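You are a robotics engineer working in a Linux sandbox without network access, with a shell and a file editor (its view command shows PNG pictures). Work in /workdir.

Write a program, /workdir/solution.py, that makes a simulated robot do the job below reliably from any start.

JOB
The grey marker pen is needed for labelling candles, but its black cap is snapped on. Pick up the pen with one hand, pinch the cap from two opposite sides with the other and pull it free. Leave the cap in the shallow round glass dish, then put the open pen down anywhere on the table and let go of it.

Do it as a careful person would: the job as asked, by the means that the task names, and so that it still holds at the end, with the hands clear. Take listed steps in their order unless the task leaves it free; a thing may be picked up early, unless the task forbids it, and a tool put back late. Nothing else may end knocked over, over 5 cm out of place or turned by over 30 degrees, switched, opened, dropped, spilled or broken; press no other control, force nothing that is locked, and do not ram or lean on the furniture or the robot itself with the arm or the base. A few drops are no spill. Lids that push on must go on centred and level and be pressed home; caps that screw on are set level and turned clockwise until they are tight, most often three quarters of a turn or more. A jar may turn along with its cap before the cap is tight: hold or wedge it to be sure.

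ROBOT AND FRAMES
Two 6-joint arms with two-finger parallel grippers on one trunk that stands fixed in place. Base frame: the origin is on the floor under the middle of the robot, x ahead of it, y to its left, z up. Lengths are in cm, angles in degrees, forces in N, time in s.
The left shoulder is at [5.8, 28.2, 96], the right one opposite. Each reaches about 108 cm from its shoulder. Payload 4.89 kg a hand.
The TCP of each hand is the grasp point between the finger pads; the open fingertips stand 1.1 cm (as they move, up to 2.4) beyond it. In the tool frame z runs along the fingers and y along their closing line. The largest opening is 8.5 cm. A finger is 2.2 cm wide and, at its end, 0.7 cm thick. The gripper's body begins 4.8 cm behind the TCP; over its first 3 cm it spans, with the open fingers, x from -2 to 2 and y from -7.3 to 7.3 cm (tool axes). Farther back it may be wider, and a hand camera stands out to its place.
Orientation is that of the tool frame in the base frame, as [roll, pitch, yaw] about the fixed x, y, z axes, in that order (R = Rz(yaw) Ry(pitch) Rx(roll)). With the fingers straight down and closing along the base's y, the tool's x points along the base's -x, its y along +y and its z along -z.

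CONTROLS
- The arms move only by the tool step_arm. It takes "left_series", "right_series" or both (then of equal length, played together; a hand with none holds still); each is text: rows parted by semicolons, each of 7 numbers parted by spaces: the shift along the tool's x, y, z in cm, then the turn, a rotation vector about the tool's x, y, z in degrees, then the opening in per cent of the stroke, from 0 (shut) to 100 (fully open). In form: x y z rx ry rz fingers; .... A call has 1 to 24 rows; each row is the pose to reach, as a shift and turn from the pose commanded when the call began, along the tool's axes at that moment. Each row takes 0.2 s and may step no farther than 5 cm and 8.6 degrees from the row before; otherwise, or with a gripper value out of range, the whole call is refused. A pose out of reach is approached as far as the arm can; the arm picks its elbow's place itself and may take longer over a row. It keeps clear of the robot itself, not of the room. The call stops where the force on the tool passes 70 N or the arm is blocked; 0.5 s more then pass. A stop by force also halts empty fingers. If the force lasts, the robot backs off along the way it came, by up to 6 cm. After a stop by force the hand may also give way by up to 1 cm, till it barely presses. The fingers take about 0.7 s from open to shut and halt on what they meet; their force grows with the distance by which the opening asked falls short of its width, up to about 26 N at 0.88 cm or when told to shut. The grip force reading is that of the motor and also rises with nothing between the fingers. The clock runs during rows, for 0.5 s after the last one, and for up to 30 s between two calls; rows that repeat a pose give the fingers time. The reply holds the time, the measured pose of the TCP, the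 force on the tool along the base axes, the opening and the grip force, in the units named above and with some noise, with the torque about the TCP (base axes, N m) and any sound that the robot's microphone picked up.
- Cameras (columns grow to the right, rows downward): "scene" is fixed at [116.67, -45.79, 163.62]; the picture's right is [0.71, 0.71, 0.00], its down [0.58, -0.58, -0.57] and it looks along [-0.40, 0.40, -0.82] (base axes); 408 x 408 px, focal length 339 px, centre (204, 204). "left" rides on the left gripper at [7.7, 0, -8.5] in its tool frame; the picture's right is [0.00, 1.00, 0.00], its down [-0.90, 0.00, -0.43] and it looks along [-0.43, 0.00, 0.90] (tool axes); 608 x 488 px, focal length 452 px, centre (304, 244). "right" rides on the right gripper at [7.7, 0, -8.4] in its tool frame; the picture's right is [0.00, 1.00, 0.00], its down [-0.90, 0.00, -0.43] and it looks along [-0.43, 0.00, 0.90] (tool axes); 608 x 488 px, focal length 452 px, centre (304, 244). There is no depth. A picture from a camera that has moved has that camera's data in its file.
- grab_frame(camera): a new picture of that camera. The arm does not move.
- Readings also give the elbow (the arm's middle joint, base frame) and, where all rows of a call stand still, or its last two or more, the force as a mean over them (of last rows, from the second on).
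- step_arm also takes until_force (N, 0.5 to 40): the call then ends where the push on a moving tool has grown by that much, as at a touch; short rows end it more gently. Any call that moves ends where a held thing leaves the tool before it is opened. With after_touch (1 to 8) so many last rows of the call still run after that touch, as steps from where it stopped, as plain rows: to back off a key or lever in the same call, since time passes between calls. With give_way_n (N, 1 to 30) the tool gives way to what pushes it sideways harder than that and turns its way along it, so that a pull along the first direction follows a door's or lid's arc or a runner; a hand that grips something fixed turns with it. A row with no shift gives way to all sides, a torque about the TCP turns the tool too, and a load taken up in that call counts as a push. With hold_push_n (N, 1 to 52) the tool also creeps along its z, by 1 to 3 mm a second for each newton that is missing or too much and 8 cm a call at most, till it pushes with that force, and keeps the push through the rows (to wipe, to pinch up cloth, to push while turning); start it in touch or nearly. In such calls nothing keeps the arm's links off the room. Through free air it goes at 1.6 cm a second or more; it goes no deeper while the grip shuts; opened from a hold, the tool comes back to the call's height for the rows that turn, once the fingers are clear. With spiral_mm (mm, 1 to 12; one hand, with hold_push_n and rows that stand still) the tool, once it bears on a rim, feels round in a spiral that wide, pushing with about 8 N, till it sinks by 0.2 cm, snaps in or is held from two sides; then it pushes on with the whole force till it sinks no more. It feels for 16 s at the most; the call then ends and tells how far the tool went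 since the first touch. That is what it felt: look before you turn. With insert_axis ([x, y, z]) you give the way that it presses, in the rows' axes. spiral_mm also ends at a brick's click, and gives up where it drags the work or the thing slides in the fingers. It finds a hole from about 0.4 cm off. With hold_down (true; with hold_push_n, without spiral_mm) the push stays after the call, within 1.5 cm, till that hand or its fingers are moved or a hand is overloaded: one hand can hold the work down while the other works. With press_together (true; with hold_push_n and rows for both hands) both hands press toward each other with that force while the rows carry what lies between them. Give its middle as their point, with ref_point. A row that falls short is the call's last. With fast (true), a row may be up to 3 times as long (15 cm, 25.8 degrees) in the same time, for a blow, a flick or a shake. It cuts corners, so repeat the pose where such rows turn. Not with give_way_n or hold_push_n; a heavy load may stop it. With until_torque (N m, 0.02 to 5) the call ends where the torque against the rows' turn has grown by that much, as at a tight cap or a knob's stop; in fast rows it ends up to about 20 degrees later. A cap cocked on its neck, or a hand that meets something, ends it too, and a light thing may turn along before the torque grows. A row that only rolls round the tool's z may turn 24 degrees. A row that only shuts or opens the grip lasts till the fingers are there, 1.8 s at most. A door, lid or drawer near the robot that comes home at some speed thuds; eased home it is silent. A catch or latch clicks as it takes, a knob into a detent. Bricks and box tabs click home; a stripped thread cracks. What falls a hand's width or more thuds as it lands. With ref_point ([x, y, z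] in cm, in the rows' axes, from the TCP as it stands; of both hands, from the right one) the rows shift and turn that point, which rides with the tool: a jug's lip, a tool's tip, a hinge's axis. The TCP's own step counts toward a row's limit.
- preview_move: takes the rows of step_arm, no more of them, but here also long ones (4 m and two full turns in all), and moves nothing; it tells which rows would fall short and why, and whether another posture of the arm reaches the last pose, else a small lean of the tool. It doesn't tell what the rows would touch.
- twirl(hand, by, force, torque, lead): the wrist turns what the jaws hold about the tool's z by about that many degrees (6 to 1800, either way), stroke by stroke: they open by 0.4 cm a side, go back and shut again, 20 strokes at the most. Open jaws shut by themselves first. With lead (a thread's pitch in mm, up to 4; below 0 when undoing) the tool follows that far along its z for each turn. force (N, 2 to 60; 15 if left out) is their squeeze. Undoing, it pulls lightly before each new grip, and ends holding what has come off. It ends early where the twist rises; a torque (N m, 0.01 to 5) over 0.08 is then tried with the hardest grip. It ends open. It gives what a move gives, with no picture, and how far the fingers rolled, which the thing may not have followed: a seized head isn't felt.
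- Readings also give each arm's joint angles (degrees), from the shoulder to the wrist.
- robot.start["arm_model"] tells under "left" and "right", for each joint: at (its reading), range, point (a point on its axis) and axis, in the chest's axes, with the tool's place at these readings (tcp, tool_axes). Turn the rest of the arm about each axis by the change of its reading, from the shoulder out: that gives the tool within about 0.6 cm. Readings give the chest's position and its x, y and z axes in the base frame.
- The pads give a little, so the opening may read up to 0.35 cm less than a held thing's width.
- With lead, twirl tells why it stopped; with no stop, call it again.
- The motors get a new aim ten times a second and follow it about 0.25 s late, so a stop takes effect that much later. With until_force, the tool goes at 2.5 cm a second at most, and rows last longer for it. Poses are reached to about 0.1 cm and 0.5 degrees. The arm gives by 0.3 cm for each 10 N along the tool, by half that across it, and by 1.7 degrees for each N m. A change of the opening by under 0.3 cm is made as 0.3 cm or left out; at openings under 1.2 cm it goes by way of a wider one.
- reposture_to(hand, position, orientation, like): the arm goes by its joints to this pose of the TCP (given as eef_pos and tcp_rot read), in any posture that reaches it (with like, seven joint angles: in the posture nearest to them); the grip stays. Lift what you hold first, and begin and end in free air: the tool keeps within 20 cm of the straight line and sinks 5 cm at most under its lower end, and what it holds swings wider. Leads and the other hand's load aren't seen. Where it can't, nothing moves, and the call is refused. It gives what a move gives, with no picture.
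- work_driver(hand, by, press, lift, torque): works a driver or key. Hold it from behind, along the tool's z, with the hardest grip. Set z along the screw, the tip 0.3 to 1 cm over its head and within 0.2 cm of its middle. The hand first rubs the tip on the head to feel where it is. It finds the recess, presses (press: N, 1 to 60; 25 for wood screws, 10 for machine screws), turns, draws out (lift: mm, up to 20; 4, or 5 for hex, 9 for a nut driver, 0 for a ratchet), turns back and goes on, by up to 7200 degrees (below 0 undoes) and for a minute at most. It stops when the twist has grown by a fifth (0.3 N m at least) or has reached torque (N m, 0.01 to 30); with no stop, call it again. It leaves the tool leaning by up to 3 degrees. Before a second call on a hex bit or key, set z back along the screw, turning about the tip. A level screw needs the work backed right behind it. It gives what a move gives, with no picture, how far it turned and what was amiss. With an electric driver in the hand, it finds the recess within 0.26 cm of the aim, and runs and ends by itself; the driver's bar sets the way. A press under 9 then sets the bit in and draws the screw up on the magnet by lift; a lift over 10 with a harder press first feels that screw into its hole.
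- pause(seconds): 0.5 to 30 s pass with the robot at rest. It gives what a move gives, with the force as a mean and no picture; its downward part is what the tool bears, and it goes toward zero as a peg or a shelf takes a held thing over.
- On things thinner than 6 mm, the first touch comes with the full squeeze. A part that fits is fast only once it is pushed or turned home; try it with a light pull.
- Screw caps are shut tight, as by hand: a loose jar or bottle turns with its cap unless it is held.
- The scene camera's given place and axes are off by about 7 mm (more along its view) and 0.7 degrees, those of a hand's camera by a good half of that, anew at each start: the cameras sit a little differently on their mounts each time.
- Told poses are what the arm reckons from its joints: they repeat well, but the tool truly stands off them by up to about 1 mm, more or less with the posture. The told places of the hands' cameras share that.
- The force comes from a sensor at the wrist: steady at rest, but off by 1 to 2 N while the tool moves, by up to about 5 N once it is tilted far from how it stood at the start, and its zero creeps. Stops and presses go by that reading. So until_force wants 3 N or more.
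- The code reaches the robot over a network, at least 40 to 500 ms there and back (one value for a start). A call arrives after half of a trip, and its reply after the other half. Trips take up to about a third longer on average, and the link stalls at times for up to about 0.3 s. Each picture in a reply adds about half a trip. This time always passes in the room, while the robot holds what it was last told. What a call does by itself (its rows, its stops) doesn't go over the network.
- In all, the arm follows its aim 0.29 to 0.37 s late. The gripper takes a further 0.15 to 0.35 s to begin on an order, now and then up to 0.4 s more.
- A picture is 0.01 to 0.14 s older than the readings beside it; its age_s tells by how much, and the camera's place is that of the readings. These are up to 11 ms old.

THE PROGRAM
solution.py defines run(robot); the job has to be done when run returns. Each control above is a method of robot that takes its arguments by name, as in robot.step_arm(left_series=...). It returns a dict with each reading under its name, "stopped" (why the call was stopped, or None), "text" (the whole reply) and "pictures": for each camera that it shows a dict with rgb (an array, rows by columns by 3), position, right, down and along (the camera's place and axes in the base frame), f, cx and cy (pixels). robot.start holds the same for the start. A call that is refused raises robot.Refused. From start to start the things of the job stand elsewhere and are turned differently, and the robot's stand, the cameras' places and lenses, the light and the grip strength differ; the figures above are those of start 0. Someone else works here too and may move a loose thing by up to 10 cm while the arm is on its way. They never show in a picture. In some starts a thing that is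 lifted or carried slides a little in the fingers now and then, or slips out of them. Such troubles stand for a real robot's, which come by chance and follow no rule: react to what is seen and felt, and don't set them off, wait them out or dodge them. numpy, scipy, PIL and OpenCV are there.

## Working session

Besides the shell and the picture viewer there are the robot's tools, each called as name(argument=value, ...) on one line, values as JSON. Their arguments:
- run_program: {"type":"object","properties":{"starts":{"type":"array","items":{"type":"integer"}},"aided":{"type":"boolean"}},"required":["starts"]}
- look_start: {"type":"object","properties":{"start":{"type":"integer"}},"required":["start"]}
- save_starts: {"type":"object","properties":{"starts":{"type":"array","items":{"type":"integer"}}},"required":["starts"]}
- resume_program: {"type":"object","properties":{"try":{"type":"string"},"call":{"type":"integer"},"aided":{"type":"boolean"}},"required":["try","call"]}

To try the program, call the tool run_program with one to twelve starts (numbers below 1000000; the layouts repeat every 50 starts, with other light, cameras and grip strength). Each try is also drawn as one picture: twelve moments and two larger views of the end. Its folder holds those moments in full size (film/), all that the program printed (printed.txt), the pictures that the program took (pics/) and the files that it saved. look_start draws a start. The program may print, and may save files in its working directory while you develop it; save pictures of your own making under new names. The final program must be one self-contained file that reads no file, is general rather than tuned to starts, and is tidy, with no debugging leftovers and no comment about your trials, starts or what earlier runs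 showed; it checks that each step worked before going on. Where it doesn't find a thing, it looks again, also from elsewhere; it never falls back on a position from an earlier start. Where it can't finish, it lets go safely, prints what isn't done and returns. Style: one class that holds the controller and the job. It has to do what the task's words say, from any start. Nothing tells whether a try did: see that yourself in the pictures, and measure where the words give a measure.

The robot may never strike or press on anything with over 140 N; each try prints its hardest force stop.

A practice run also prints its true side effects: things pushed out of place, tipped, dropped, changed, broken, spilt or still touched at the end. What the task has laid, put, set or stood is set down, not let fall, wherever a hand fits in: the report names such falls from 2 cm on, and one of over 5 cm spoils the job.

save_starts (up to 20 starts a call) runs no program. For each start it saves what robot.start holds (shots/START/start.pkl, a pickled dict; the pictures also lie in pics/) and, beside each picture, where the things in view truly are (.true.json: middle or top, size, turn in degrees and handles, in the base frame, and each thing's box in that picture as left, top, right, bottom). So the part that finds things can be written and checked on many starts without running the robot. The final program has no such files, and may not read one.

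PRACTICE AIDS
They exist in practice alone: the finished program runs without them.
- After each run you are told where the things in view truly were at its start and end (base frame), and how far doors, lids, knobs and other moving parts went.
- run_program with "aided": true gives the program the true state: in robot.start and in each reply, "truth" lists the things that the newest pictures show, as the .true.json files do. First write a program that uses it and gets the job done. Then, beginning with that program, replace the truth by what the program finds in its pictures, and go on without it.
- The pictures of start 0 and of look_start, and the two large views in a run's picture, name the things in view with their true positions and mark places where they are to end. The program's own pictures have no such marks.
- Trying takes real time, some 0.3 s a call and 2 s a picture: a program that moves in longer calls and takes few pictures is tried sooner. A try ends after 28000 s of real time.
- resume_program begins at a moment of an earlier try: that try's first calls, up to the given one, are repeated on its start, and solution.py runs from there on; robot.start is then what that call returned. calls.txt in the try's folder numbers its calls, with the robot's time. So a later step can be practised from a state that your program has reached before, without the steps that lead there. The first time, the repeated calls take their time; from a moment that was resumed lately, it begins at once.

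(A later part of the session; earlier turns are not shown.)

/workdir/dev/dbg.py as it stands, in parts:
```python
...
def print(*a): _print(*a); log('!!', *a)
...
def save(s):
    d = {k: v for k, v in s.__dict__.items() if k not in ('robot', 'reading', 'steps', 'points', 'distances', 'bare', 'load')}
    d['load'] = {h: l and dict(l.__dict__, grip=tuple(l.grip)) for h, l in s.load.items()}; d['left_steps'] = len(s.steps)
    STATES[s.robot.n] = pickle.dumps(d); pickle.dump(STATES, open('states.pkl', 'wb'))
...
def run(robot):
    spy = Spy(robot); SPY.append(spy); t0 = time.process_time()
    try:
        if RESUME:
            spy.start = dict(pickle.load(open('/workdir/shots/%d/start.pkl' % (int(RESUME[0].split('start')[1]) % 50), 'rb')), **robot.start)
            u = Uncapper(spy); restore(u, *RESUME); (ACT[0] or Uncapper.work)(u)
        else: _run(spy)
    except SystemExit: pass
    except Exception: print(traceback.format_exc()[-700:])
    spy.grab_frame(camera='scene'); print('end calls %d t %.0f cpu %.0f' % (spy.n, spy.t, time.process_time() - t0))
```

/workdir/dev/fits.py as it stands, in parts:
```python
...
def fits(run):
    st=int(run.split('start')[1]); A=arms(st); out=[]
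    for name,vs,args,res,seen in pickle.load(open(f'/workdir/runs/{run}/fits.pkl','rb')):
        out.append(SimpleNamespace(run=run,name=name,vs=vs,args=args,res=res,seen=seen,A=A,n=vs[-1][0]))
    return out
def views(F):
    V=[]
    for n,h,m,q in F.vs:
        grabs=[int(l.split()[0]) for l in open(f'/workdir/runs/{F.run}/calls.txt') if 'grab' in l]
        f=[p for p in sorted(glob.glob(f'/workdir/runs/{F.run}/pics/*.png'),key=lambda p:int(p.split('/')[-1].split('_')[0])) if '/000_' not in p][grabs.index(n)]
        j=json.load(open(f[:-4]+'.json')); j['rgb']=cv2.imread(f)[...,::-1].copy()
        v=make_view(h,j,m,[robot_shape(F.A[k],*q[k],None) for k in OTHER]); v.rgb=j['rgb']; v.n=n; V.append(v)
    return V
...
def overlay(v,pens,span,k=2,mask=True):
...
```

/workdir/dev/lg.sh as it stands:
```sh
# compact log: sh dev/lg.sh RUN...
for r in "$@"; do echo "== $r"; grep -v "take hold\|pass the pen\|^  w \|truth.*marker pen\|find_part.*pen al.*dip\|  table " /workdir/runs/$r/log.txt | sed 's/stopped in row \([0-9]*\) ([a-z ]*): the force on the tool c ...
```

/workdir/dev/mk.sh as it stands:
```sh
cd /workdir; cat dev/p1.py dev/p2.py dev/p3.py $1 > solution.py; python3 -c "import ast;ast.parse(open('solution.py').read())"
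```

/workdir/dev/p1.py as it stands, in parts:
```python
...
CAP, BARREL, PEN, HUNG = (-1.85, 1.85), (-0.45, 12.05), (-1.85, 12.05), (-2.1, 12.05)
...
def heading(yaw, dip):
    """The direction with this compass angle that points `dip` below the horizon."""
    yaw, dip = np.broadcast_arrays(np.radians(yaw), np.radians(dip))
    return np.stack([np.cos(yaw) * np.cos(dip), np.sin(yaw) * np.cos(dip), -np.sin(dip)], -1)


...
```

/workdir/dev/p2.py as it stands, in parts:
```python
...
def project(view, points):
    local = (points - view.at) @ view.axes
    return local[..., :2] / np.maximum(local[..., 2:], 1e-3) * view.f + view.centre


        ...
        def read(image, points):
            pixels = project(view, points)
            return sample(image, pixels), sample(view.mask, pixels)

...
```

```bash
cd /workdir && sh dev/lg.sh 025_start1 025_start6 025_start0 | grep -v "fit_pen\|pinch\|set the cap"
```

```text
== 025_start1
[0 t=0] survey the pen
 truth 5 glass dish [117.8 -1.2 76.7] 0.0 0
 truth 28 marker cap [101.9 8. 85. ] 0.0 90
 find_rim [117.93 -1.27 77.17] 0.62 
[99 t=142] pick right the pen 10.6
!! (hand, tcp, axes)
 ~~~~~~~~~~^^^^^^^^^^^^^^^^^
 File "solution.py", line 1341, in g
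 log('[%d t=%.0f] %s' % (s.robot.n, s.robot.t, name), *[NAMES.get(x, x) if not isinstance(x, Grip) else x.spot for x in a if isinstance(x, (str, int, 
 ~~~~^^^
 File "solution.py", line 1333, in save
 STATES[s.robot.n] = pickle.dumps(d); pickle.dump(STATES, open('states.pkl', 'wb'))
 ~~~~~~~~~~~~^^^
_pickle.PicklingError: Can't pickle <class '<run_path>.Grip'>: import of module '<run_path>' failed

!! end calls 108 t 156 cpu 60
== 025_start6
[0 t=0] survey the pen
 truth 5 glass dish [120.5 -2.2 76.7] 165.0 0
 truth 28 marker cap [101.9 8. 85. ] 0.0 90
 find_rim [120.55 -2.31 77.31] 0.58 
[99 t=142] pick right the pen 10.6
!! (hand, tcp, axes)
 ~~~~~~~~~~^^^^^^^^^^^^^^^^^
 File "solution.py", line 1341, in g
 log('[%d t=%.0f] %s' % (s.robot.n, s.robot.t, name), *[NAMES.get(x, x) if not isinstance(x, Grip) else x.spot for x in a if isinstance(x, (str, int, 
 ~~~~^^^
 File "solution.py", line 1333, in save
 STATES[s.robot.n] = pickle.dumps(d); pickle.dump(STATES, open('states.pkl', 'wb'))
 ~~~~~~~~~~~~^^^
_pickle.PicklingError: Can't pickle <class '<run_path>.Grip'>: import of module '<run_path>' failed

!! end calls 108 t 156 cpu 60
== 025_start0
[0 t=0] survey the pen
 truth 5 glass dish [117. -17.2 76.7] -83.0 0
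 truth 17 marker cap [96.9 13. 85. ] 0.0 90
 find_rim [117.03 -17.13 77.21] 0.48 
[99 t=166] pick right the pen 10.6
!! (hand, tcp, axes)
 ~~~~~~~~~~^^^^^^^^^^^^^^^^^
 File "solution.py", line 1341, in g
 log('[%d t=%.0f] %s' % (s.robot.n, s.robot.t, name), *[NAMES.get(x, x) if not isinstance(x, Grip) else x.spot for x in a if isinstance(x, (str, int, 
 ~~~~^^^
 File "solution.py", line 1333, in save
 STATES[s.robot.n] = pickle.dumps(d); pickle.dump(STATES, open('states.pkl', 'wb'))
 ~~~~~~~~~~~~^^^
_pickle.PicklingError: Can't pickle <class '<run_path>.Grip'>: import of module '<run_path>' failed

!! end calls 108 t 181 cpu 61
```

```bash
cd /workdir && sed -i "s/'distances', 'bare', 'load')}/'distances', 'bare', 'load', 'misses')}/; s/print(traceback.format_exc()\[-700:\])/(log(traceback.format_exc()), _print('CRASH'))/" dev/dbg.py && sh dev/mk.sh dev/dbg.py && rm -rf runs/025*
```

```text
(no output)
```

run_program(starts=[1,6,0], aided=true)

```text
start 1: the program ran to its end; ended at 1086 s after 706 calls; force stops 0; side effects: none; picture: runs/026_start1/film.png
truly, at the start (base frame, cm): marker pen middle [102.0, 2.2, 85.0], turned 0.0 degrees; glass dish middle [117.8, -1.2, 76.7], turned 0.0 degrees; round scale power key middle [86.2, -36.2, 77.8], slid to -0.0 (shut 0.0, open 0.1); round scale tare key middle [86.4, -27.7, 77.8], slid to -0.0 (shut 0.0, open 0.1); bar spoon middle [97.1, -48.9, 88.8], turned -116.0 degrees; round scale middle [92.7, -32.1, 76.9], turned -92.0 degrees; tall steel jug middle [95.7, -13.6, 82.1], turned -29.0 degrees; shallow plastic cup middle [86.8, -57.1, 77.1], turned -90.0 degrees; small steel jug middle [96.1, -54.2, 81.1], turned 67.0 degrees
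truly, at the end (base frame, cm): marker pen middle [89.9, 21.2, 76.5], turned -1.0 degrees; glass dish middle [117.8, -1.2, 76.7], turned 0.0 degrees; bar spoon middle [97.1, -48.9, 88.8], turned -116.0 degrees; shallow plastic cup middle [86.8, -57.1, 77.1], turned -90.0 degrees; round scale power key middle [86.2, -36.2, 77.8], slid to -0.0 (shut 0.0, open 0.1)
truly, parts that move: round scale power key slides from 0 (shut) to 1 (open) mm: -0 at the start, -0 to -0 on the way, -0 at the end; round scale tare key slides from 0 (shut) to 1 (open) mm: -0 at the start, -0 to -0 on the way, -0 at the end; thermometer trigger slides from 0 (shut) to 5 (open) mm: -0 at the start, -0 to -0 on the way, -0 at the end
Setback: the open pen is not where it was.
Setback: the open pen is not to be seen.
Setback: the open pen is not where it was.
Setback: the open pen is not to be seen.
Setback: the open pen is not to be seen.
Setback: the open pen is not where it was.
Not done: the open pen is not put down.
end calls 706 t 1086 cpu 382

start 6: the program ran to its end; ended at 282 s after 151 calls; force stops 0; side effects: marker is still touched; picture: runs/026_start6/film.png
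truly, at the start (base frame, cm): marker pen middle [102.0, 2.2, 85.0], turned 0.0 degrees; glass dish middle [120.5, -2.2, 76.7], turned 165.0 degrees; round scale tare key middle [86.4, -27.7, 77.8], slid to -0.0 (shut 0.0, open 0.1); round scale power key middle [86.2, -36.2, 77.8], slid to -0.0 (shut 0.0, open 0.1)
truly, at the end (base frame, cm): marker pen middle [91.9, 20.1, 94.4], turned -2.0 degrees; glass dish middle [120.5, -2.2, 76.7], turned 165.0 degrees; candle middle [102.0, 3.0, 80.3], turned -90.0 degrees; small clear jar middle [113.2, 16.2, 80.3], turned -90.0 degrees; marker cap middle [104.1, 34.2, 76.5], turned 148.0 degrees; wooden pot middle [111.1, 28.4, 79.0], turned -90.0 degrees; tall steel jug middle [95.7, -13.6, 82.1], turned -29.0 degrees; white candle jar middle [121.4, 13.5, 81.1], turned -90.0 degrees; wick holder middle [110.6, -14.7, 86.5], turned -78.0 degrees; wick middle [110.5, -14.5, 84.5], turned -90.0 degrees; hot plate plug middle [104.7, 48.0, 83.8], turned 90.0 degrees; grey candle jar middle [110.5, -14.5, 81.1], turned -90.0 degrees
truly, parts that move: round scale tare key slides from 0 (shut) to 1 (open) mm: -0 at the start, -0 to -0 on the way, -0 at the end; round scale power key slides from 0 (shut) to 1 (open) mm: -0 at the start, -0 to -0 on the way, -0 at the end; thermometer trigger slides from 0 (shut) to 5 (open) mm: -0 at the start, -0 to -0 on the way, -0 at the end
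Setback: there is no room or reach to tip the cap into the dish.
Setback: there is no room or reach to tip the cap into the dish.
Setback: there is no room or reach to tip the cap into the dish.
Setback: there is no room or reach to tip the cap into the dish.
Setback: there is no room or reach to tip the cap into the dish.
Setback: there is no room or reach to tip the cap into the dish.
Setback: there is no room or reach to tip the cap into the dish.
Setback: there is no room or reach to tip the cap into the dish.
Setback: there is no room or reach to tip the cap into the dish.
Setback: there is no room or reach to tip the cap into the dish.
Setback: there is no room or reach to tip the cap into the dish.
Setback: there is no room or reach to tip the cap into the dish.
Setback: there is no room or reach to tip the cap into the dish.
Setback: there is no room or reach to tip the cap into the dish.
Not done: the cap is not in the dish; the open pen is not put down.
end calls 151 t 280 cpu 96

start 0: the program ran to its end; ended at 473 s after 216 calls; force stops 0; side effects: none; picture: runs/026_start0/film.png
truly, at the start (base frame, cm): marker pen middle [97.0, 7.2, 85.0], turned 0.0 degrees; glass dish middle [117.0, -17.2, 76.7], turned -83.0 degrees; round scale tare key middle [81.4, -22.7, 77.8], slid to -0.0 (shut 0.0, open 0.1); round scale power key middle [81.2, -31.2, 77.8], slid to -0.0 (shut 0.0, open 0.1)
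truly, at the end (base frame, cm): marker pen middle [87.8, 23.9, 76.5], turned -29.0 degrees; glass dish middle [117.0, -17.2, 76.7], turned -83.0 degrees; bar spoon middle [92.1, -43.9, 88.8], turned -116.0 degrees; shallow plastic cup middle [81.8, -52.1, 77.1], turned -90.0 degrees; small steel jug middle [91.1, -49.2, 81.1], turned 67.0 degrees; round scale power key middle [81.2, -31.2, 77.8], slid to -0.0 (shut 0.0, open 0.1)
truly, parts that move: round scale tare key slides from 0 (shut) to 1 (open) mm: -0 at the start, -0 to -0 on the way, -0 at the end; round scale power key slides from 0 (shut) to 1 (open) mm: -0 at the start, -0 to -0 on the way, -0 at the end; thermometer trigger slides from 0 (shut) to 5 (open) mm: -0 at the start, -0 to -0 on the way, -0 at the end
Setback: the dish does not stay where it was seen.
end calls 216 t 473 cpu 113
```

```bash
cd /workdir && sh dev/lg.sh $(ls runs | tail -3) | grep -v "fit_pen\|pinch\|set the cap"
```

```text
== 026_start0
[0 t=0] survey the pen
 truth 5 glass dish [117. -17.2 76.7] -83.0 0
 truth 17 marker cap [96.9 13. 85. ] 0.0 90
 find_rim [117.02 -17.16 77.11] 0.50 
[99 t=166] pick right the pen 10.6
[111 t=190] join right -0.45
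 truth 115 marker cap [86.7 28.2 83.1] -12.0 92
[126 t=229] join left 10.2
 truth 131 marker cap [91.4 25.3 94.8] -14.0 93
 >> 138 left None ['heard: pop'] [95.08, 28.41, 95.92] F [-0.2, -0.5, 0.7] w 1.05 0.99
[138 t=265] hang_cap left
 >> 140 left touch[] [91.52, 25.79, 96.32] F [0.4, 0.3, 0.3] w 1.05 0.99
[146 t=285] tip_cap
 plan tip the cap into the dish [117.36 -17.07 16.03 3.91 4.15 29.44 0.32] cost 6.7
 truth 149 marker cap [115.6 -17.5 86. ] -18.0 114
 find_rim [128.05 -30.38 77.11] 0.17 
[149 t=297] inspect_dish right
 plan look closely [-2.97 18.2 73.23 36.39 17.55] cost 23.2
 truth 151 marker cap [ 93.7 -27.8 82.9] 29.0 119
 truth 153 marker cap [ 95.9 -31.5 83.3] -5.0 120
 find_rim [116.85 -17.41 77.11] 0.38 
 plan tip the cap into the dish [117.31 -17.3 15.86 3.96 4.13 29.49 0.26] cost 6.5
 truth 155 marker cap [115.7 -17.6 85.8] 2.0 119
 find_rim [128.11 -30.4 77.11] 0.17 
[155 t=316] inspect_dish right
 plan look closely [-4.75 10.66 73.92 36.68 10.35] cost 27.0
 truth 157 marker cap [ 92.5 -25.9 82.8] 24.0 121
 truth 159 marker cap [ 93.4 -27.9 83.1] -4.0 122
 find_rim [116.85 -17.25 77.11] 0.41 
 plan tip the cap into the dish [117.3 -17.14 15.99 3.91 4.16 29.49 0.27] cost 6.5
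 truth 161 marker cap [115.9 -17.7 85.7] 1.0 121
 find_rim [128.01 -30.33 77.11] 0.17 
[161 t=335] inspect_dish right
 plan look closely [-3.49 17.71 73.41 37.63 16.94] cost 23.4
 truth 163 marker cap [ 92.6 -28.2 83. ] 36.0 122
 truth 165 marker cap [ 94.7 -31.7 83.3] -4.0 122
 find_rim [116.87 -17.31 77.11] 0.38 
!! Setback: the dish does not stay where it was seen.
[165 t=346] regroup
[165 t=346] tip_cap
 plan tip the cap into the dish [117.32 -17.21 15.83 3.98 4.17 29.49 0.27] cost 6.5
 truth 167 marker cap [116. -17.6 85.7] 1.0 122
 find_rim [127.96 -30.27 77.11] 0.18 
[167 t=354] inspect_dish right
 plan look closely [-8.66 14.2 74.07 41.9 8.82] cost 25.8
 truth 170 marker cap [ 87.4 -25.7 83.7] 29.0 122
 truth 172 marker cap [ 88.7 -29. 84.3] -5.0 124
 find_rim [116.82 -17.28 77.11] 0.39 
 plan tip the cap into the dish [117.27 -17.17 16.07 3.92 4.13 29.49 0.25] cost 6.6
 truth 175 marker cap [115.9 -17.3 85.5] 1.0 123
 find_rim [117.19 -17.05 77.11] 0.19 
[181 t=391] inspect_dish right
 truth 183 marker cap [115.3 -17.6 77.1] 4.0 90
 find_rim [117.07 -17.13 77.11] 0.55 
 find_part [115.19 -17.57 77.2 19.61 7.7 ] 0.85 | cap al -0.11 ac 0.11 yaw 106 dip 8
[185 t=399] join right 6.6
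[202 t=445] lay left
 plan lay the open pen down [ 90.69 29.02 -118.91 -0. ] cost 1.3
[203 t=449] set_down left
== 026_start1
[0 t=0] survey the pen
 truth 5 glass dish [117.8 -1.2 76.7] 0.0 0
 truth 28 marker cap [101.9 8. 85. ] 0.0 90
 find_rim [117.93 -1.27 77.19] 0.60 
[99 t=142] pick right the pen 10.6
[111 t=165] join right -0.45
 truth 115 marker cap [88.7 29. 84.3] 25.0 92
[126 t=203] join left 10.2
 truth 131 marker cap [95.7 24.8 93.4] -5.0 97
 >> 138 left None ['heard: pop'] [98.16, 28.97, 94.42] F [-0.1, 0.5, -0.4] w 1.09 0.99
[138 t=231] hang_cap left
 >> 140 left touch[] [95.5, 25.39, 94.92] F [0.6, 2.0, -0.8] w 1.09 0.99
[146 t=251] tip_cap
 plan tip the cap into the dish [117.91 -1.25 9.94 10.9 5.22 33.82 1.34] cost 21.1
 truth 148 marker cap [116. -1.5 86.9] -9.0 119
 find_rim [118.08 -1.23 77.19] 0.26 
[154 t=269] inspect_dish right
 truth 156 marker cap [116. -1.3 77.1] 97.0 90
 find_rim [117.88 -1.22 77.19] 0.56 
 find_part [115.95 -1.36 77.23 8.14 1.19] 0.86 | cap al -0.06 ac 0.14 yaw 1 dip 1
[158 t=274] join right 6.6
[174 t=309] lay left
 plan lay the open pen down [ 90.19 28.07 -91.89 0. ] cost 1.2
[175 t=312] set_down left
 >> 177 left touch[] [89.94, 21.52, 79.27] F [0.5, 0.2, -0.3] w 0.99 2.6
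!! Setback: the open pen is not where it was.
[191 t=336] regroup
[191 t=336] survey the open pen
 find_rim [117.89 -1.25 77.23] 0.58 
!! Setback: the open pen is not to be seen.
[289 t=449] regroup
[289 t=449] survey the open pen
 find_rim [117.84 -1.25 77.37] 0.51 
[388 t=619] pick right the open pen 6.6
!! Setback: the open pen is not where it was.
[398 t=638] regroup
[398 t=638] survey the open pen
 find_rim [117.9 -1.29 77.23] 0.58 
!! Setback: the open pen is not to be seen.
[496 t=752] regroup
[496 t=752] survey the open pen
 find_rim [117.9 -1.24 77.3 ] 0.56 
!! Setback: the open pen is not to be seen.
[594 t=890] regroup
[594 t=890] survey the open pen
 find_rim [117.89 -1.28 77.23] 0.52 
[693 t=1060] pick right the open pen 6.6
!! Setback: the open pen is not where it was.
[703 t=1078] regroup
[703 t=1078] give_up
!! Not done: the open pen is not put down.
!! end calls 706 t 1086 cpu 382
== 026_start6
[0 t=0] survey the pen
 truth 5 glass dish [120.5 -2.2 76.7] 165.0 0
 truth 28 marker cap [101.9 8. 85. ] 0.0 90
 find_rim [120.59 -2.29 77.2 ] 0.59 
[99 t=142] pick right the pen 10.6
[111 t=166] join right -0.45
 truth 115 marker cap [88.5 28.6 84.5] 27.0 92
[126 t=204] join left 10.2
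 truth 131 marker cap [95.3 25. 93.6] 2.0 97
 >> 138 left None ['heard: pop'] [97.78, 29.2, 94.55] F [0.0, 0.0, 0.5] w 0.99 0.99
[138 t=233] hang_cap left
 >> 140 left touch[] [95.99, 26.85, 95.05] F [0.8, 1.2, 0.6] w 0.99 0.99
 >> 143 left touch[] [95.08, 25.8, 95.3] F [-0.3, 0.9, 0.4] w 0.99 0.99
 >> 146 left None ['heard: thud'] [95.24, 25.94, 95.23] F [0.3, 0.6, 0.6] w 1.72 0.99
[149 t=257] tip_cap
 plan tip the cap into the dish [118.83 -2.84 5.67 12.27 5.15 33.93 2.16] cost 142.9
!! Setback: there is no room or reach to tip the cap into the dish.
[149 t=257] regroup
[149 t=257] tip_cap
 plan tip the cap into the dish [118.83 -2.84 5.67 12.27 5.15 33.93 2.16] cost 142.9
!! Setback: there is no room or reach to tip the cap into the dish.
[149 t=257] regroup
[149 t=257] tip_cap
 plan tip the cap into the dish [118.83 -2.84 5.67 12.27 5.15 33.93 2.16] cost 142.9
!! Setback: there is no room or reach to tip the cap into the dish.
[149 t=257] regroup
[149 t=257] tip_cap
 plan tip the cap into the dish [118.83 -2.84 5.67 12.27 5.15 33.93 2.16] cost 142.9
!! Setback: there is no room or reach to tip the cap into the dish.
[149 t=257] regroup
[149 t=257] tip_cap
 plan tip the cap into the dish [118.83 -2.84 5.67 12.27 5.15 33.93 2.16] cost 142.9
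!! Setback: there is no room or reach to tip the cap into the dish.
[149 t=257] regroup
[149 t=257] tip_cap
 plan tip the cap into the dish [118.83 -2.84 5.67 12.27 5.15 33.93 2.16] cost 142.9
!! Setback: there is no room or reach to tip the cap into the dish.
[149 t=257] regroup
[149 t=257] tip_cap
 plan tip the cap into the dish [118.83 -2.84 5.67 12.27 5.15 33.93 2.16] cost 142.9
!! Setback: there is no room or reach to tip the cap into the dish.
[149 t=257] regroup
[149 t=257] tip_cap
 plan tip the cap into the dish [118.83 -2.84 5.67 12.27 5.15 33.93 2.16] cost 142.9
!! Setback: there is no room or reach to tip the cap into the dish.
[149 t=257] regroup
[149 t=257] tip_cap
 plan tip the cap into the dish [118.83 -2.84 5.67 12.27 5.15 33.93 2.16] cost 142.9
!! Setback: there is no room or reach to tip the cap into the dish.
[149 t=257] regroup
[149 t=257] tip_cap
 plan tip the cap into the dish [118.83 -2.84 5.67 12.27 5.15 33.93 2.16] cost 142.9
!! Setback: there is no room or reach to tip the cap into the dish.
[149 t=257] regroup
[149 t=257] tip_cap
 plan tip the cap into the dish [118.83 -2.84 5.67 12.27 5.15 33.93 2.16] cost 142.9
!! Setback: there is no room or reach to tip the cap into the dish.
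[149 t=257] regroup
[149 t=257] tip_cap
 plan tip the cap into the dish [118.83 -2.84 5.67 12.27 5.15 33.93 2.16] cost 142.9
!! Setback: there is no room or reach to tip the cap into the dish.
```

```bash
cd /workdir && cat > /tmp/a.py <<'E'
exec(open('/workdir/dev/fits.py').read())
def ring(v,c,im,col):
    px=project(v,c+heading(np.arange(0,360,12),0)*4.22)
    for p in px: cv2.circle(im,tuple(int(x) for x in p),1,col,-1)
ims=[]
for run,n in (('026_start0',149),('026_start1',148)):
    F=min([f for f in fits(run) if f.name=='find_rim'],key=lambda f:abs(f.n-n)); v=views(F)[0]; im=overlay(v,[],PEN,1); ring(v,F.seen['glass dish'][1]+[0,0,.55],im,(0,255,0)); ims.append(im)
F=[f for f in fits('026_start1') if f.name=='fit_pen' and f.n>177][0]; V=views(F); print(F.n,F.args[0],F.res,F.seen['marker pen'])
ims+=[overlay(v,[(F.res[0],(0,0,255))],BARREL,1) for v in V]
cv2.imwrite('/tmp/o.png',np.vstack([np.hstack(ims[:2]),np.hstack(ims[2:])]))
E
python3 /tmp/a.py; grep "fit_pen\|find_part" runs/026_start1/log.txt | tail -14 | cut -c1-130; grep -A12 "join left 10.2" runs/026_start6/log.txt | cut -c1-150
```

```text
186 [ 90.14  28.16  77.63 -91.5   -0.16] (array([ 89.48,  27.23,  76.35, -87.52,   0.1 ]), np.float64(0.5948204743234735)) (186, array([89.9, 21.2, 76.5]), -1.0, 90)
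   fit_pen [  95.78   24.86   93.53 -127.39   -7.12] 0.77  | pen al -0.12 ac 0.06 yaw -31 dip -0 | cap al -0.07 ac 0.24
   find_part [115.95  -1.36  77.23   8.14   1.19] 0.86  | cap al -0.06 ac 0.14 yaw 1 dip 1
   fit_pen [  94.64   26.     94.04 -125.7    -7.59] 0.83  | pen al -0.07 ac 0.05 yaw -34 dip -1
   fit_pen [ 89.48  27.23  76.35 -87.52   0.1 ] 0.59  | pen al -0.25 ac 0.22 yaw 3 dip 0
   find_part [102.85  13.7   87.01 -32.79   2.8 ] 0.57  | pen al 20.22 ac 11.25 yaw 58 dip 3
   find_part [ 115.26  -37.48   78.6  -177.18   -0.  ] 0.57  | pen al -16.64 ac 59.90 yaw -86 dip -0
   find_part [ 115.57  -37.75   79.06 -179.43    0.02] 0.61  | pen al -19.28 ac 59.26 yaw -88 dip 0
   fit_pen [ 118.66  -37.92   79.43 -179.8     0.21] 0.62  | pen al -22.77 ac 59.29 yaw -89 dip 0
   find_part [ 138.87  -45.     85.52 -108.51    0.  ] 0.55  | pen al 53.03 ac 68.05 yaw -18 dip 0
   find_part [118.22 -48.36  79.34  83.37   0.  ] 0.54  | pen al -60.03 ac 36.27 yaw 174 dip 0
   find_part [ 115.27  -37.56   78.7  -177.36    0.  ] 0.58  | pen al -16.84 ac 59.90 yaw -86 dip 0
   find_part [ 115.7   -37.79   78.81 -179.5     0.02] 0.61  | pen al -19.49 ac 59.25 yaw -89 dip 0
   fit_pen [ 118.65  -37.95   79.44 -179.67    0.91] 0.62  | pen al -22.65 ac 59.37 yaw -89 dip 1
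   find_part [ 96.53 -29.3   87.49 -44.98   0.01] 0.56  | pen al 46.19 ac 32.92 yaw 46 dip 0
[126 t=204] join left 10.2
  plan pass the pen [  95.24   24.69   93.82 -125.51   -6.68   18.29   -8.36] cost 7.3
      truth 131 marker pen [92.  20.3 94.4] 2.0 97
      truth 131 marker cap [95.3 25.  93.6] 2.0 97
   fit_pen [  95.44   25.03   93.64 -125.67   -8.15] 0.76  | pen al -0.10 ac 0.09 yaw -38 dip -1 | cap al -0.09 ac 0.19
  plan take hold [-8.37 -0.   -0.06  0.  ] cost 0.6
[134 t=225] pinch right
  w 1.06 0.99 F [0.7, 0.2, 0.5] [3.4, -4.2, 3.5]
    >> 138 left None ['heard: pop'] [97.78, 29.2, 94.55] F [0.0, 0.0, 0.5] w 0.99 0.99
  plan set the cap in the dish [106.93  16.44  82.59  41.25 -29.63] cost 622.1
[138 t=233] hang_cap left
    >> 140 left stopped in row 9 (left hand): the force on the tool changed by as much [] [95.99, 26.85, 95.05] F [0.8, 1.2, 0.6] w 0.99 0.99
    >> 143 left stopped in row 16 (left hand): the force on the tool changed by as muc [] [95.08, 25.8, 95.3] F [-0.3, 0.9, 0.4] w 0.99 0.99
```

View /tmp/o.png

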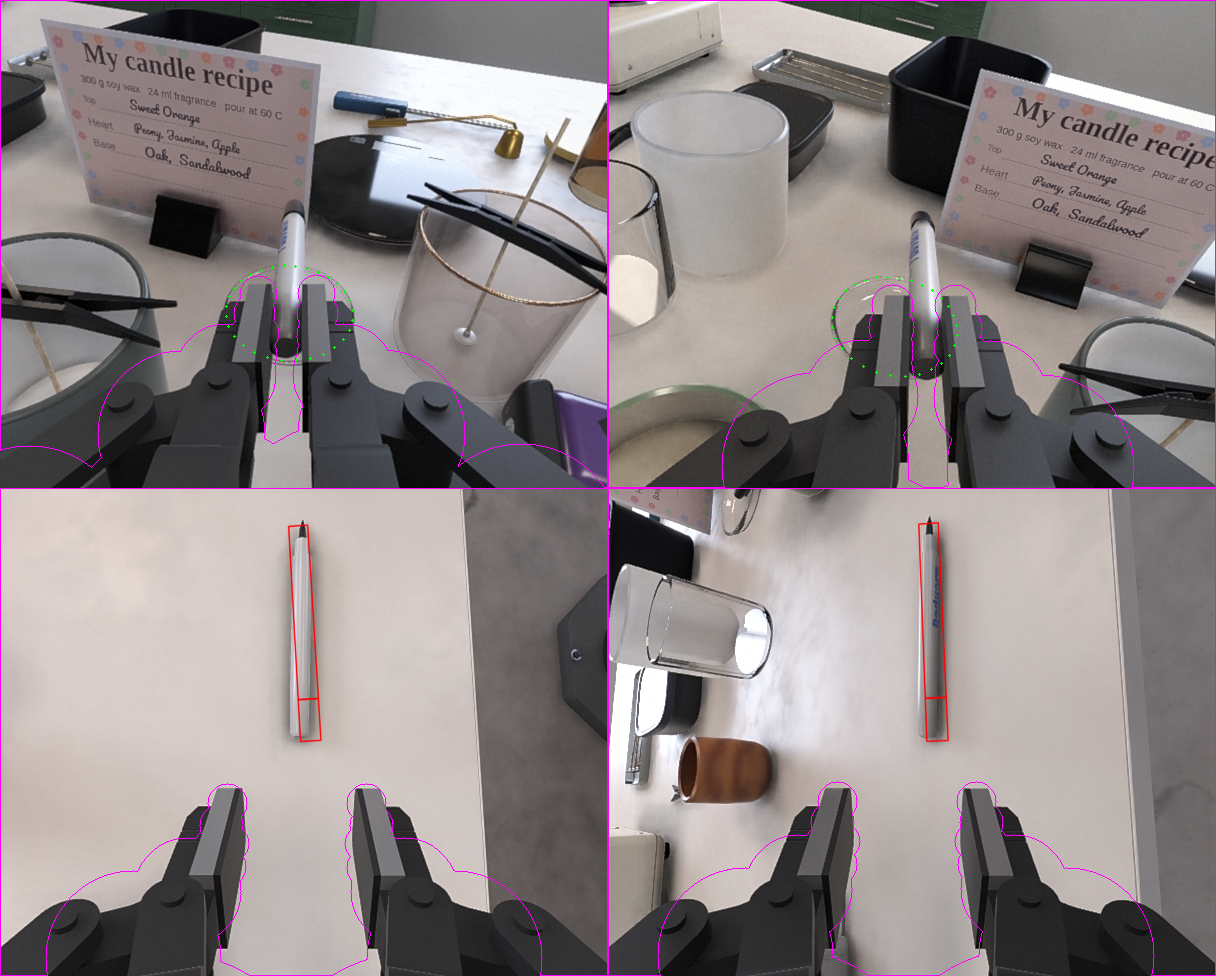

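```bash
cd /workdir && wc -l dev/p1.py dev/p2.py dev/p3.py dev/dbg.py && cat dev/p1.py
```

```text
  221 dev/p1.py
  346 dev/p2.py
  736 dev/p3.py
   94 dev/dbg.py
 1397 total
"""Uncap the marker pen, leave its cap in the glass dish and lay the open pen on the table.

Lengths are in cm, angles in degrees, places in the base frame.
"""
import contextlib
import itertools
from collections import Counter, namedtuple
from types import SimpleNamespace

import cv2
import numpy as np
from scipy import ndimage
from scipy.optimize import least_squares
from scipy.spatial import cKDTree
from scipy.spatial.transform import Rotation

UP = np.array([0.0, 0.0, 1.0])
OTHER = {"left": "right", "right": "left"}

# The pen and its parts, as stretches of its axis. That runs from the middle of the seated cap to the
# rear end. HUNG is the open pen with its cap hanging loosely on the nib.
CAP, BARREL, PEN, HUNG = (-1.85, 1.85), (-0.45, 12.05), (-1.85, 12.05), (-2.1, 12.05)
NAMES = {CAP: "the cap", BARREL: "the open pen", PEN: "the pen", HUNG: "the pen"}
PEN_RADIUS = 0.55
# The dish: the radii of its flat bottom and its rim, and their heights over the table.
DISH_RADII, DISH_HEIGHTS = (2.9, 4.22), (0.3, 1.25)
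HEIGHTS = np.arange(0.5, 14, 0.6)   # how high over the table a part of the pen may lie

# The arm's links, the joints that move, and the hand camera's place and axes in the tool frame.
UPPER_ARM, FOREARM, WRIST_OFFSET, WRIST, TOOL = 42.5, 39.2, 13.4, 10.0, 24.2
JOINTS = [0, 1, 3, 4, 5, 6]
STROKE = 8.5
CAMERA_AT = np.array([7.68, 0.0, -8.46])
CAMERA_AXES = Rotation.from_euler("zy", [90, -25.49], degrees=True).as_matrix()

# Postures with the hand high over the table: at rest, and two arcs along which the base joint
# sweeps the camera by the given step while the arm alternates between two postures.
REST = np.array([-20.0, 10, 80, 92, 90, 0])
ARCS = ((5.0, (25, 51, 77, 90, 0), (32, 39, 72, 90, 0)), (-3.7, (28, 60, 119, 90, 168), (35, 50, 116, 90, 168)))

# The mapped part of the room, and the size of the map's cells.
MAP_LOW, MAP_HIGH, CELL = np.array([55.0, -75, 70]), np.array([140.0, 65, 112]), 0.5

# A grip: its spot on the pen's axis, the way along the axis that the hand leans toward and has its
# camera on, that lean from the upright, and how far the fingertips pass the axis.
Grip = namedtuple("Grip", "spot inward lean depth")
TIP_GRIP = Grip(-0.45, 1, 0, 0.9)
FRONT_GRIP = Grip(3.4, 1, 30, 0.7)
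MIDDLE_GRIP = Grip(6.6, 1, 0, 0.7)
REAR_GRIP = Grip(10.6, -1, 0, 0.9)
CAP_GRIP = Grip(-0.25, 1, 50, 0.2)      # slanted, so that the hand reaches far forward with the cap
END_GRIP = Grip(10.2, -1, 95, 0)        # from behind, so that the pen lengthens the fingers

BLOCKED = 100.0     # a plan that costs this much would touch something or is out of reach
OPEN = 3.2          # the opening with which a hand goes round a held pen
SNUG = 2.4          # the same for a lying one
STANDOFF = 6.0      # how far from its goal a hand starts to close in
NEAR, FAR = 11, 24  # how far the fingertips stay from a thing for a close look and for a wide one
PULL = 4.5          # how far the cap is pulled
SAFE_SLOPE = 21.0   # the pen may point down this steeply and keep a loose cap


# ---------------------------------------------------------------------------------------------
# Geometry

def dot(a, b):
    return (a * b).sum(-1)


def length(v):
    return np.linalg.norm(v, axis=-1)


def unit(v):
    return v / length(v)[..., None]


def apply(axes, v):
    return (axes @ v[..., None])[..., 0]


def heading(yaw, dip):
    """The direction with this compass angle that points `dip` below the horizon."""
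    yaw, dip = np.broadcast_arrays(np.radians(yaw), np.radians(dip))
    return np.stack([np.cos(yaw) * np.cos(dip), np.sin(yaw) * np.cos(dip), -np.sin(dip)], -1)


def yaw_dip(direction):
    x, y, z = np.moveaxis(direction, -1, 0)
    return np.degrees(np.arctan2(y, x)), np.degrees(np.arctan2(-z, np.hypot(x, y)))


def turned(order, *angles):
    """Rotation matrices from turns about the named axes, each taken in the frame left by the last."""
    angles = np.stack(np.broadcast_arrays(*angles), -1)
    flat = Rotation.from_euler(order, angles.reshape(-1, len(order)), degrees=True).as_matrix()
    return flat.reshape(angles.shape[:-1] + (3, 3))


def lattice(low, high, step):
    return np.stack(np.meshgrid(*[np.arange(a, b, step) for a, b in zip(low, high)], indexing="ij"), -1)


def climb(score, start, spread, rounds=12, count=300):
    """Maximise a vectorised score by the cross-entropy method; gives the best point and its score."""
    rng = np.random.default_rng(0)
    best = mean = np.array(start, float)
    scatter = np.diag(np.square(spread))
    for _ in range(rounds):
        trials = rng.multivariate_normal(mean, scatter, count)
        trials[0] = best
        scores = score(trials)
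        elite = trials[np.argsort(-scores)[:count // 10]]
        offsets = elite - mean
        best, mean = elite[0], elite.mean(0)
        scatter = 0.85 * offsets.T @ offsets / len(elite) + 0.15 * scatter
    return best, scores.max()


# ---------------------------------------------------------------------------------------------
# Kinematics and the robot's shape

def forward(arm, q):
    """The TCP, the tool's axes, and the elbow and the three wrist joints at joint angles q."""
    bearing = heading(arm.side * q[..., 0], 0)
    across = np.cross(UP, bearing)
    q = np.radians(q)[..., None]

    def link(angle):
        return bearing * np.sin(angle) + UP * np.cos(angle)

    bend = q[..., 1, :] + q[..., 2, :]
    neck = link(bend - q[..., 3, :] + np.pi / 2)
    elbow = arm.base + UPPER_ARM * link(q[..., 1, :])
    wrist1 = elbow + FOREARM * link(bend)
    wrist2 = wrist1 + arm.side * WRIST_OFFSET * across
    wrist3 = wrist2 + WRIST * neck
    z = np.sin(q[..., 4, :]) * np.cross(across, neck) + arm.side * np.cos(q[..., 4, :]) * across
    x = -np.cos(q[..., 5, :]) * neck - arm.side * np.sin(q[..., 5, :]) * np.cross(z, neck)
    return wrist3 + TOOL * z, np.stack([x, np.cross(z, x), z], -1), (elbow, wrist1, wrist2, wrist3)


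def inverse(arm, tcp, axes):
    """The joint angles (elbow up) for a pose, and how much farther the arm could stretch."""
    x, z = axes[..., 0], axes[..., 2]
    wrist3 = tcp - TOOL * z - arm.base
    swing = np.arcsin(np.clip(arm.side * WRIST_OFFSET / length(wrist3[..., :2]), -1, 1))
    yaw = np.arctan2(wrist3[..., 1], wrist3[..., 0]) - swing
    bearing = heading(np.degrees(yaw), 0)
    across = np.cross(UP, bearing)
    neck = unit(np.cross(z, across))
    out, up = dot(wrist3 - WRIST * neck, bearing), (wrist3 - WRIST * neck)[..., 2]
    span = np.hypot(out, up)
    elbow = np.arccos(np.clip((span ** 2 - UPPER_ARM ** 2 - FOREARM ** 2) / (2 * UPPER_ARM * FOREARM), -1, 1))
    shoulder = np.arctan2(out, up) - np.arctan2(FOREARM * np.sin(elbow), UPPER_ARM + FOREARM * np.cos(elbow))
    pitch = shoulder + elbow + np.pi / 2 - np.arctan2(dot(neck, bearing), neck[..., 2])
    sway = np.arccos(np.clip(arm.side * dot(z, across), -1, 1))
    roll = np.arctan2(-arm.side * dot(x, np.cross(z, neck)), -dot(x, neck))
    q = np.degrees(np.stack([arm.side * yaw, shoulder, elbow, pitch, sway, roll], -1))
    return q, UPPER_ARM + FOREARM - span


def fingertip(width):
    """How far the fingertips stand beyond the TCP at this opening."""
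    return np.sqrt(5.7 ** 2 - (width / 2 - 0.55) ** 2) - 3.26


def tool_shape(width, load):
    """Balls that cover a hand and its load: x, y, z in the tool frame, radius, and the room wished."""
    y, z = width / 2, fingertip(width)
    finger = [(x, y + 0.35, z - back, 0.4, 0.5) for x in (-0.7, 0.7) for back in (0.4, 1.4, 2.4)]
    finger += [(0, y + 0.95, z - 3.0, 1.1, 0.7), (0, y + 1.6, z - 4.8, 1.6, 1.0),
               (0, y / 2 + 1.0, z / 2 - 6.1, 2.1, 1.0), (0, 0.7 * y + 3.7, 1.3 * z - 7.8, 1.5, 1.0),
               (0, 0.15 * y + 5.5, 1.8 * z - 10.6, 1.5, 1.2)]
    body = [(0, 0, -back, 4.2, 1.5) for back in (10, 13.5, 17, 20.5, 23.5, 26.2)]
    body += [(-3.2, 0, -9.7, 2.9, 1.5), (4.8, 0, -11, 2.4, 1.5), (8.3, 1, -9.7, 2.5, 1.5), (8.3, -1, -9.7, 2.5, 1.5)]
    if load:
        first, last = load.span[0] + 0.4, load.span[1] - 0.4
        steps = np.linspace(first, last, 2 + int((last - first) / 1.3))
        body += [(*(load.at + t * load.axis), PEN_RADIUS, 0.8) for t in steps]
    return np.concatenate([finger, np.multiply(finger, [1, -1, 1, 1, 1]), body])


def robot_shape(arm, q, width, load):
    """Balls that cover an arm, its hand and its load: centres, radii and the room wished."""
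    tcp, axes, (elbow, wrist1, wrist2, wrist3) = forward(arm, q)
    balls = tool_shape(width, load)
    fore, across = unit(wrist1 - elbow), unit(wrist2 - wrist1)
    links = [(wrist1 - back * fore, 4.1) for back in (13, 17, 21, 25, 29)]
    links += [(wrist1 - back * fore - 0.5 * across, 6.1) for back in (-2.3, 2.1, 6.5)]
    links += [(wrist1 + out * across, 4.2) for out in (6, 9.5)]
    links += [(wrist2 + t * (wrist3 - wrist2), 4.2) for t in (-0.1, 0.3, 0.65)]
    centres, radii = zip(*links)
    centres = np.concatenate([tcp[..., None, :] + balls[:, :3] @ np.swapaxes(axes, -1, -2), np.stack(centres, -2)], -2)
    return centres, np.r_[balls[:, 3], radii], np.r_[balls[:, 4], [1.5] * len(links)]


def grip_pose(pen, grip, tilt):
    """The pose for a grip on the pen, the hand tilted about the pen's axis from straight above."""
    axis = heading(pen[..., 3], pen[..., 4])
    axes = turned("ZY", *yaw_dip(axis * np.asarray(grip.inward)[..., None])) @ turned("XY", 180 + tilt, grip.lean)
    back = np.asarray(fingertip(2 * PEN_RADIUS) - grip.depth)
    return pen[..., :3] + axis * np.asarray(grip.spot)[..., None] - back[..., None] * axes[..., 2], axes


def carry_pose(load, pen, roll):
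    """The pose of the hand that brings its load to this pose; at roll 0 the hand is above it."""
    side = np.array([0.0, 1, 0]) * np.sign(load.axis[0] + load.axis[2])
    side = unit(side - load.axis * dot(side, load.axis))
    axes = turned("ZYX", pen[..., 3], pen[..., 4], 180 + roll) @ np.array([load.axis, side, np.cross(load.axis, side)])
    return pen[..., :3] - apply(axes, load.at), axes


def as_load(pen, span, grip, tcp, axes):
    """That part of the pen as the load of a hand at this pose."""
    return SimpleNamespace(at=(pen[:3] - tcp) @ axes, axis=heading(*pen[3:]) @ axes, span=span, grip=grip)


def stretch(pen, span):
    """Points along a part of the pen at this pose (the cap's middle, yaw and dip)."""
    return pen[..., None, :3] + heading(pen[..., 3:4], pen[..., 4:5]) * np.linspace(*span, 15)[:, None]
```

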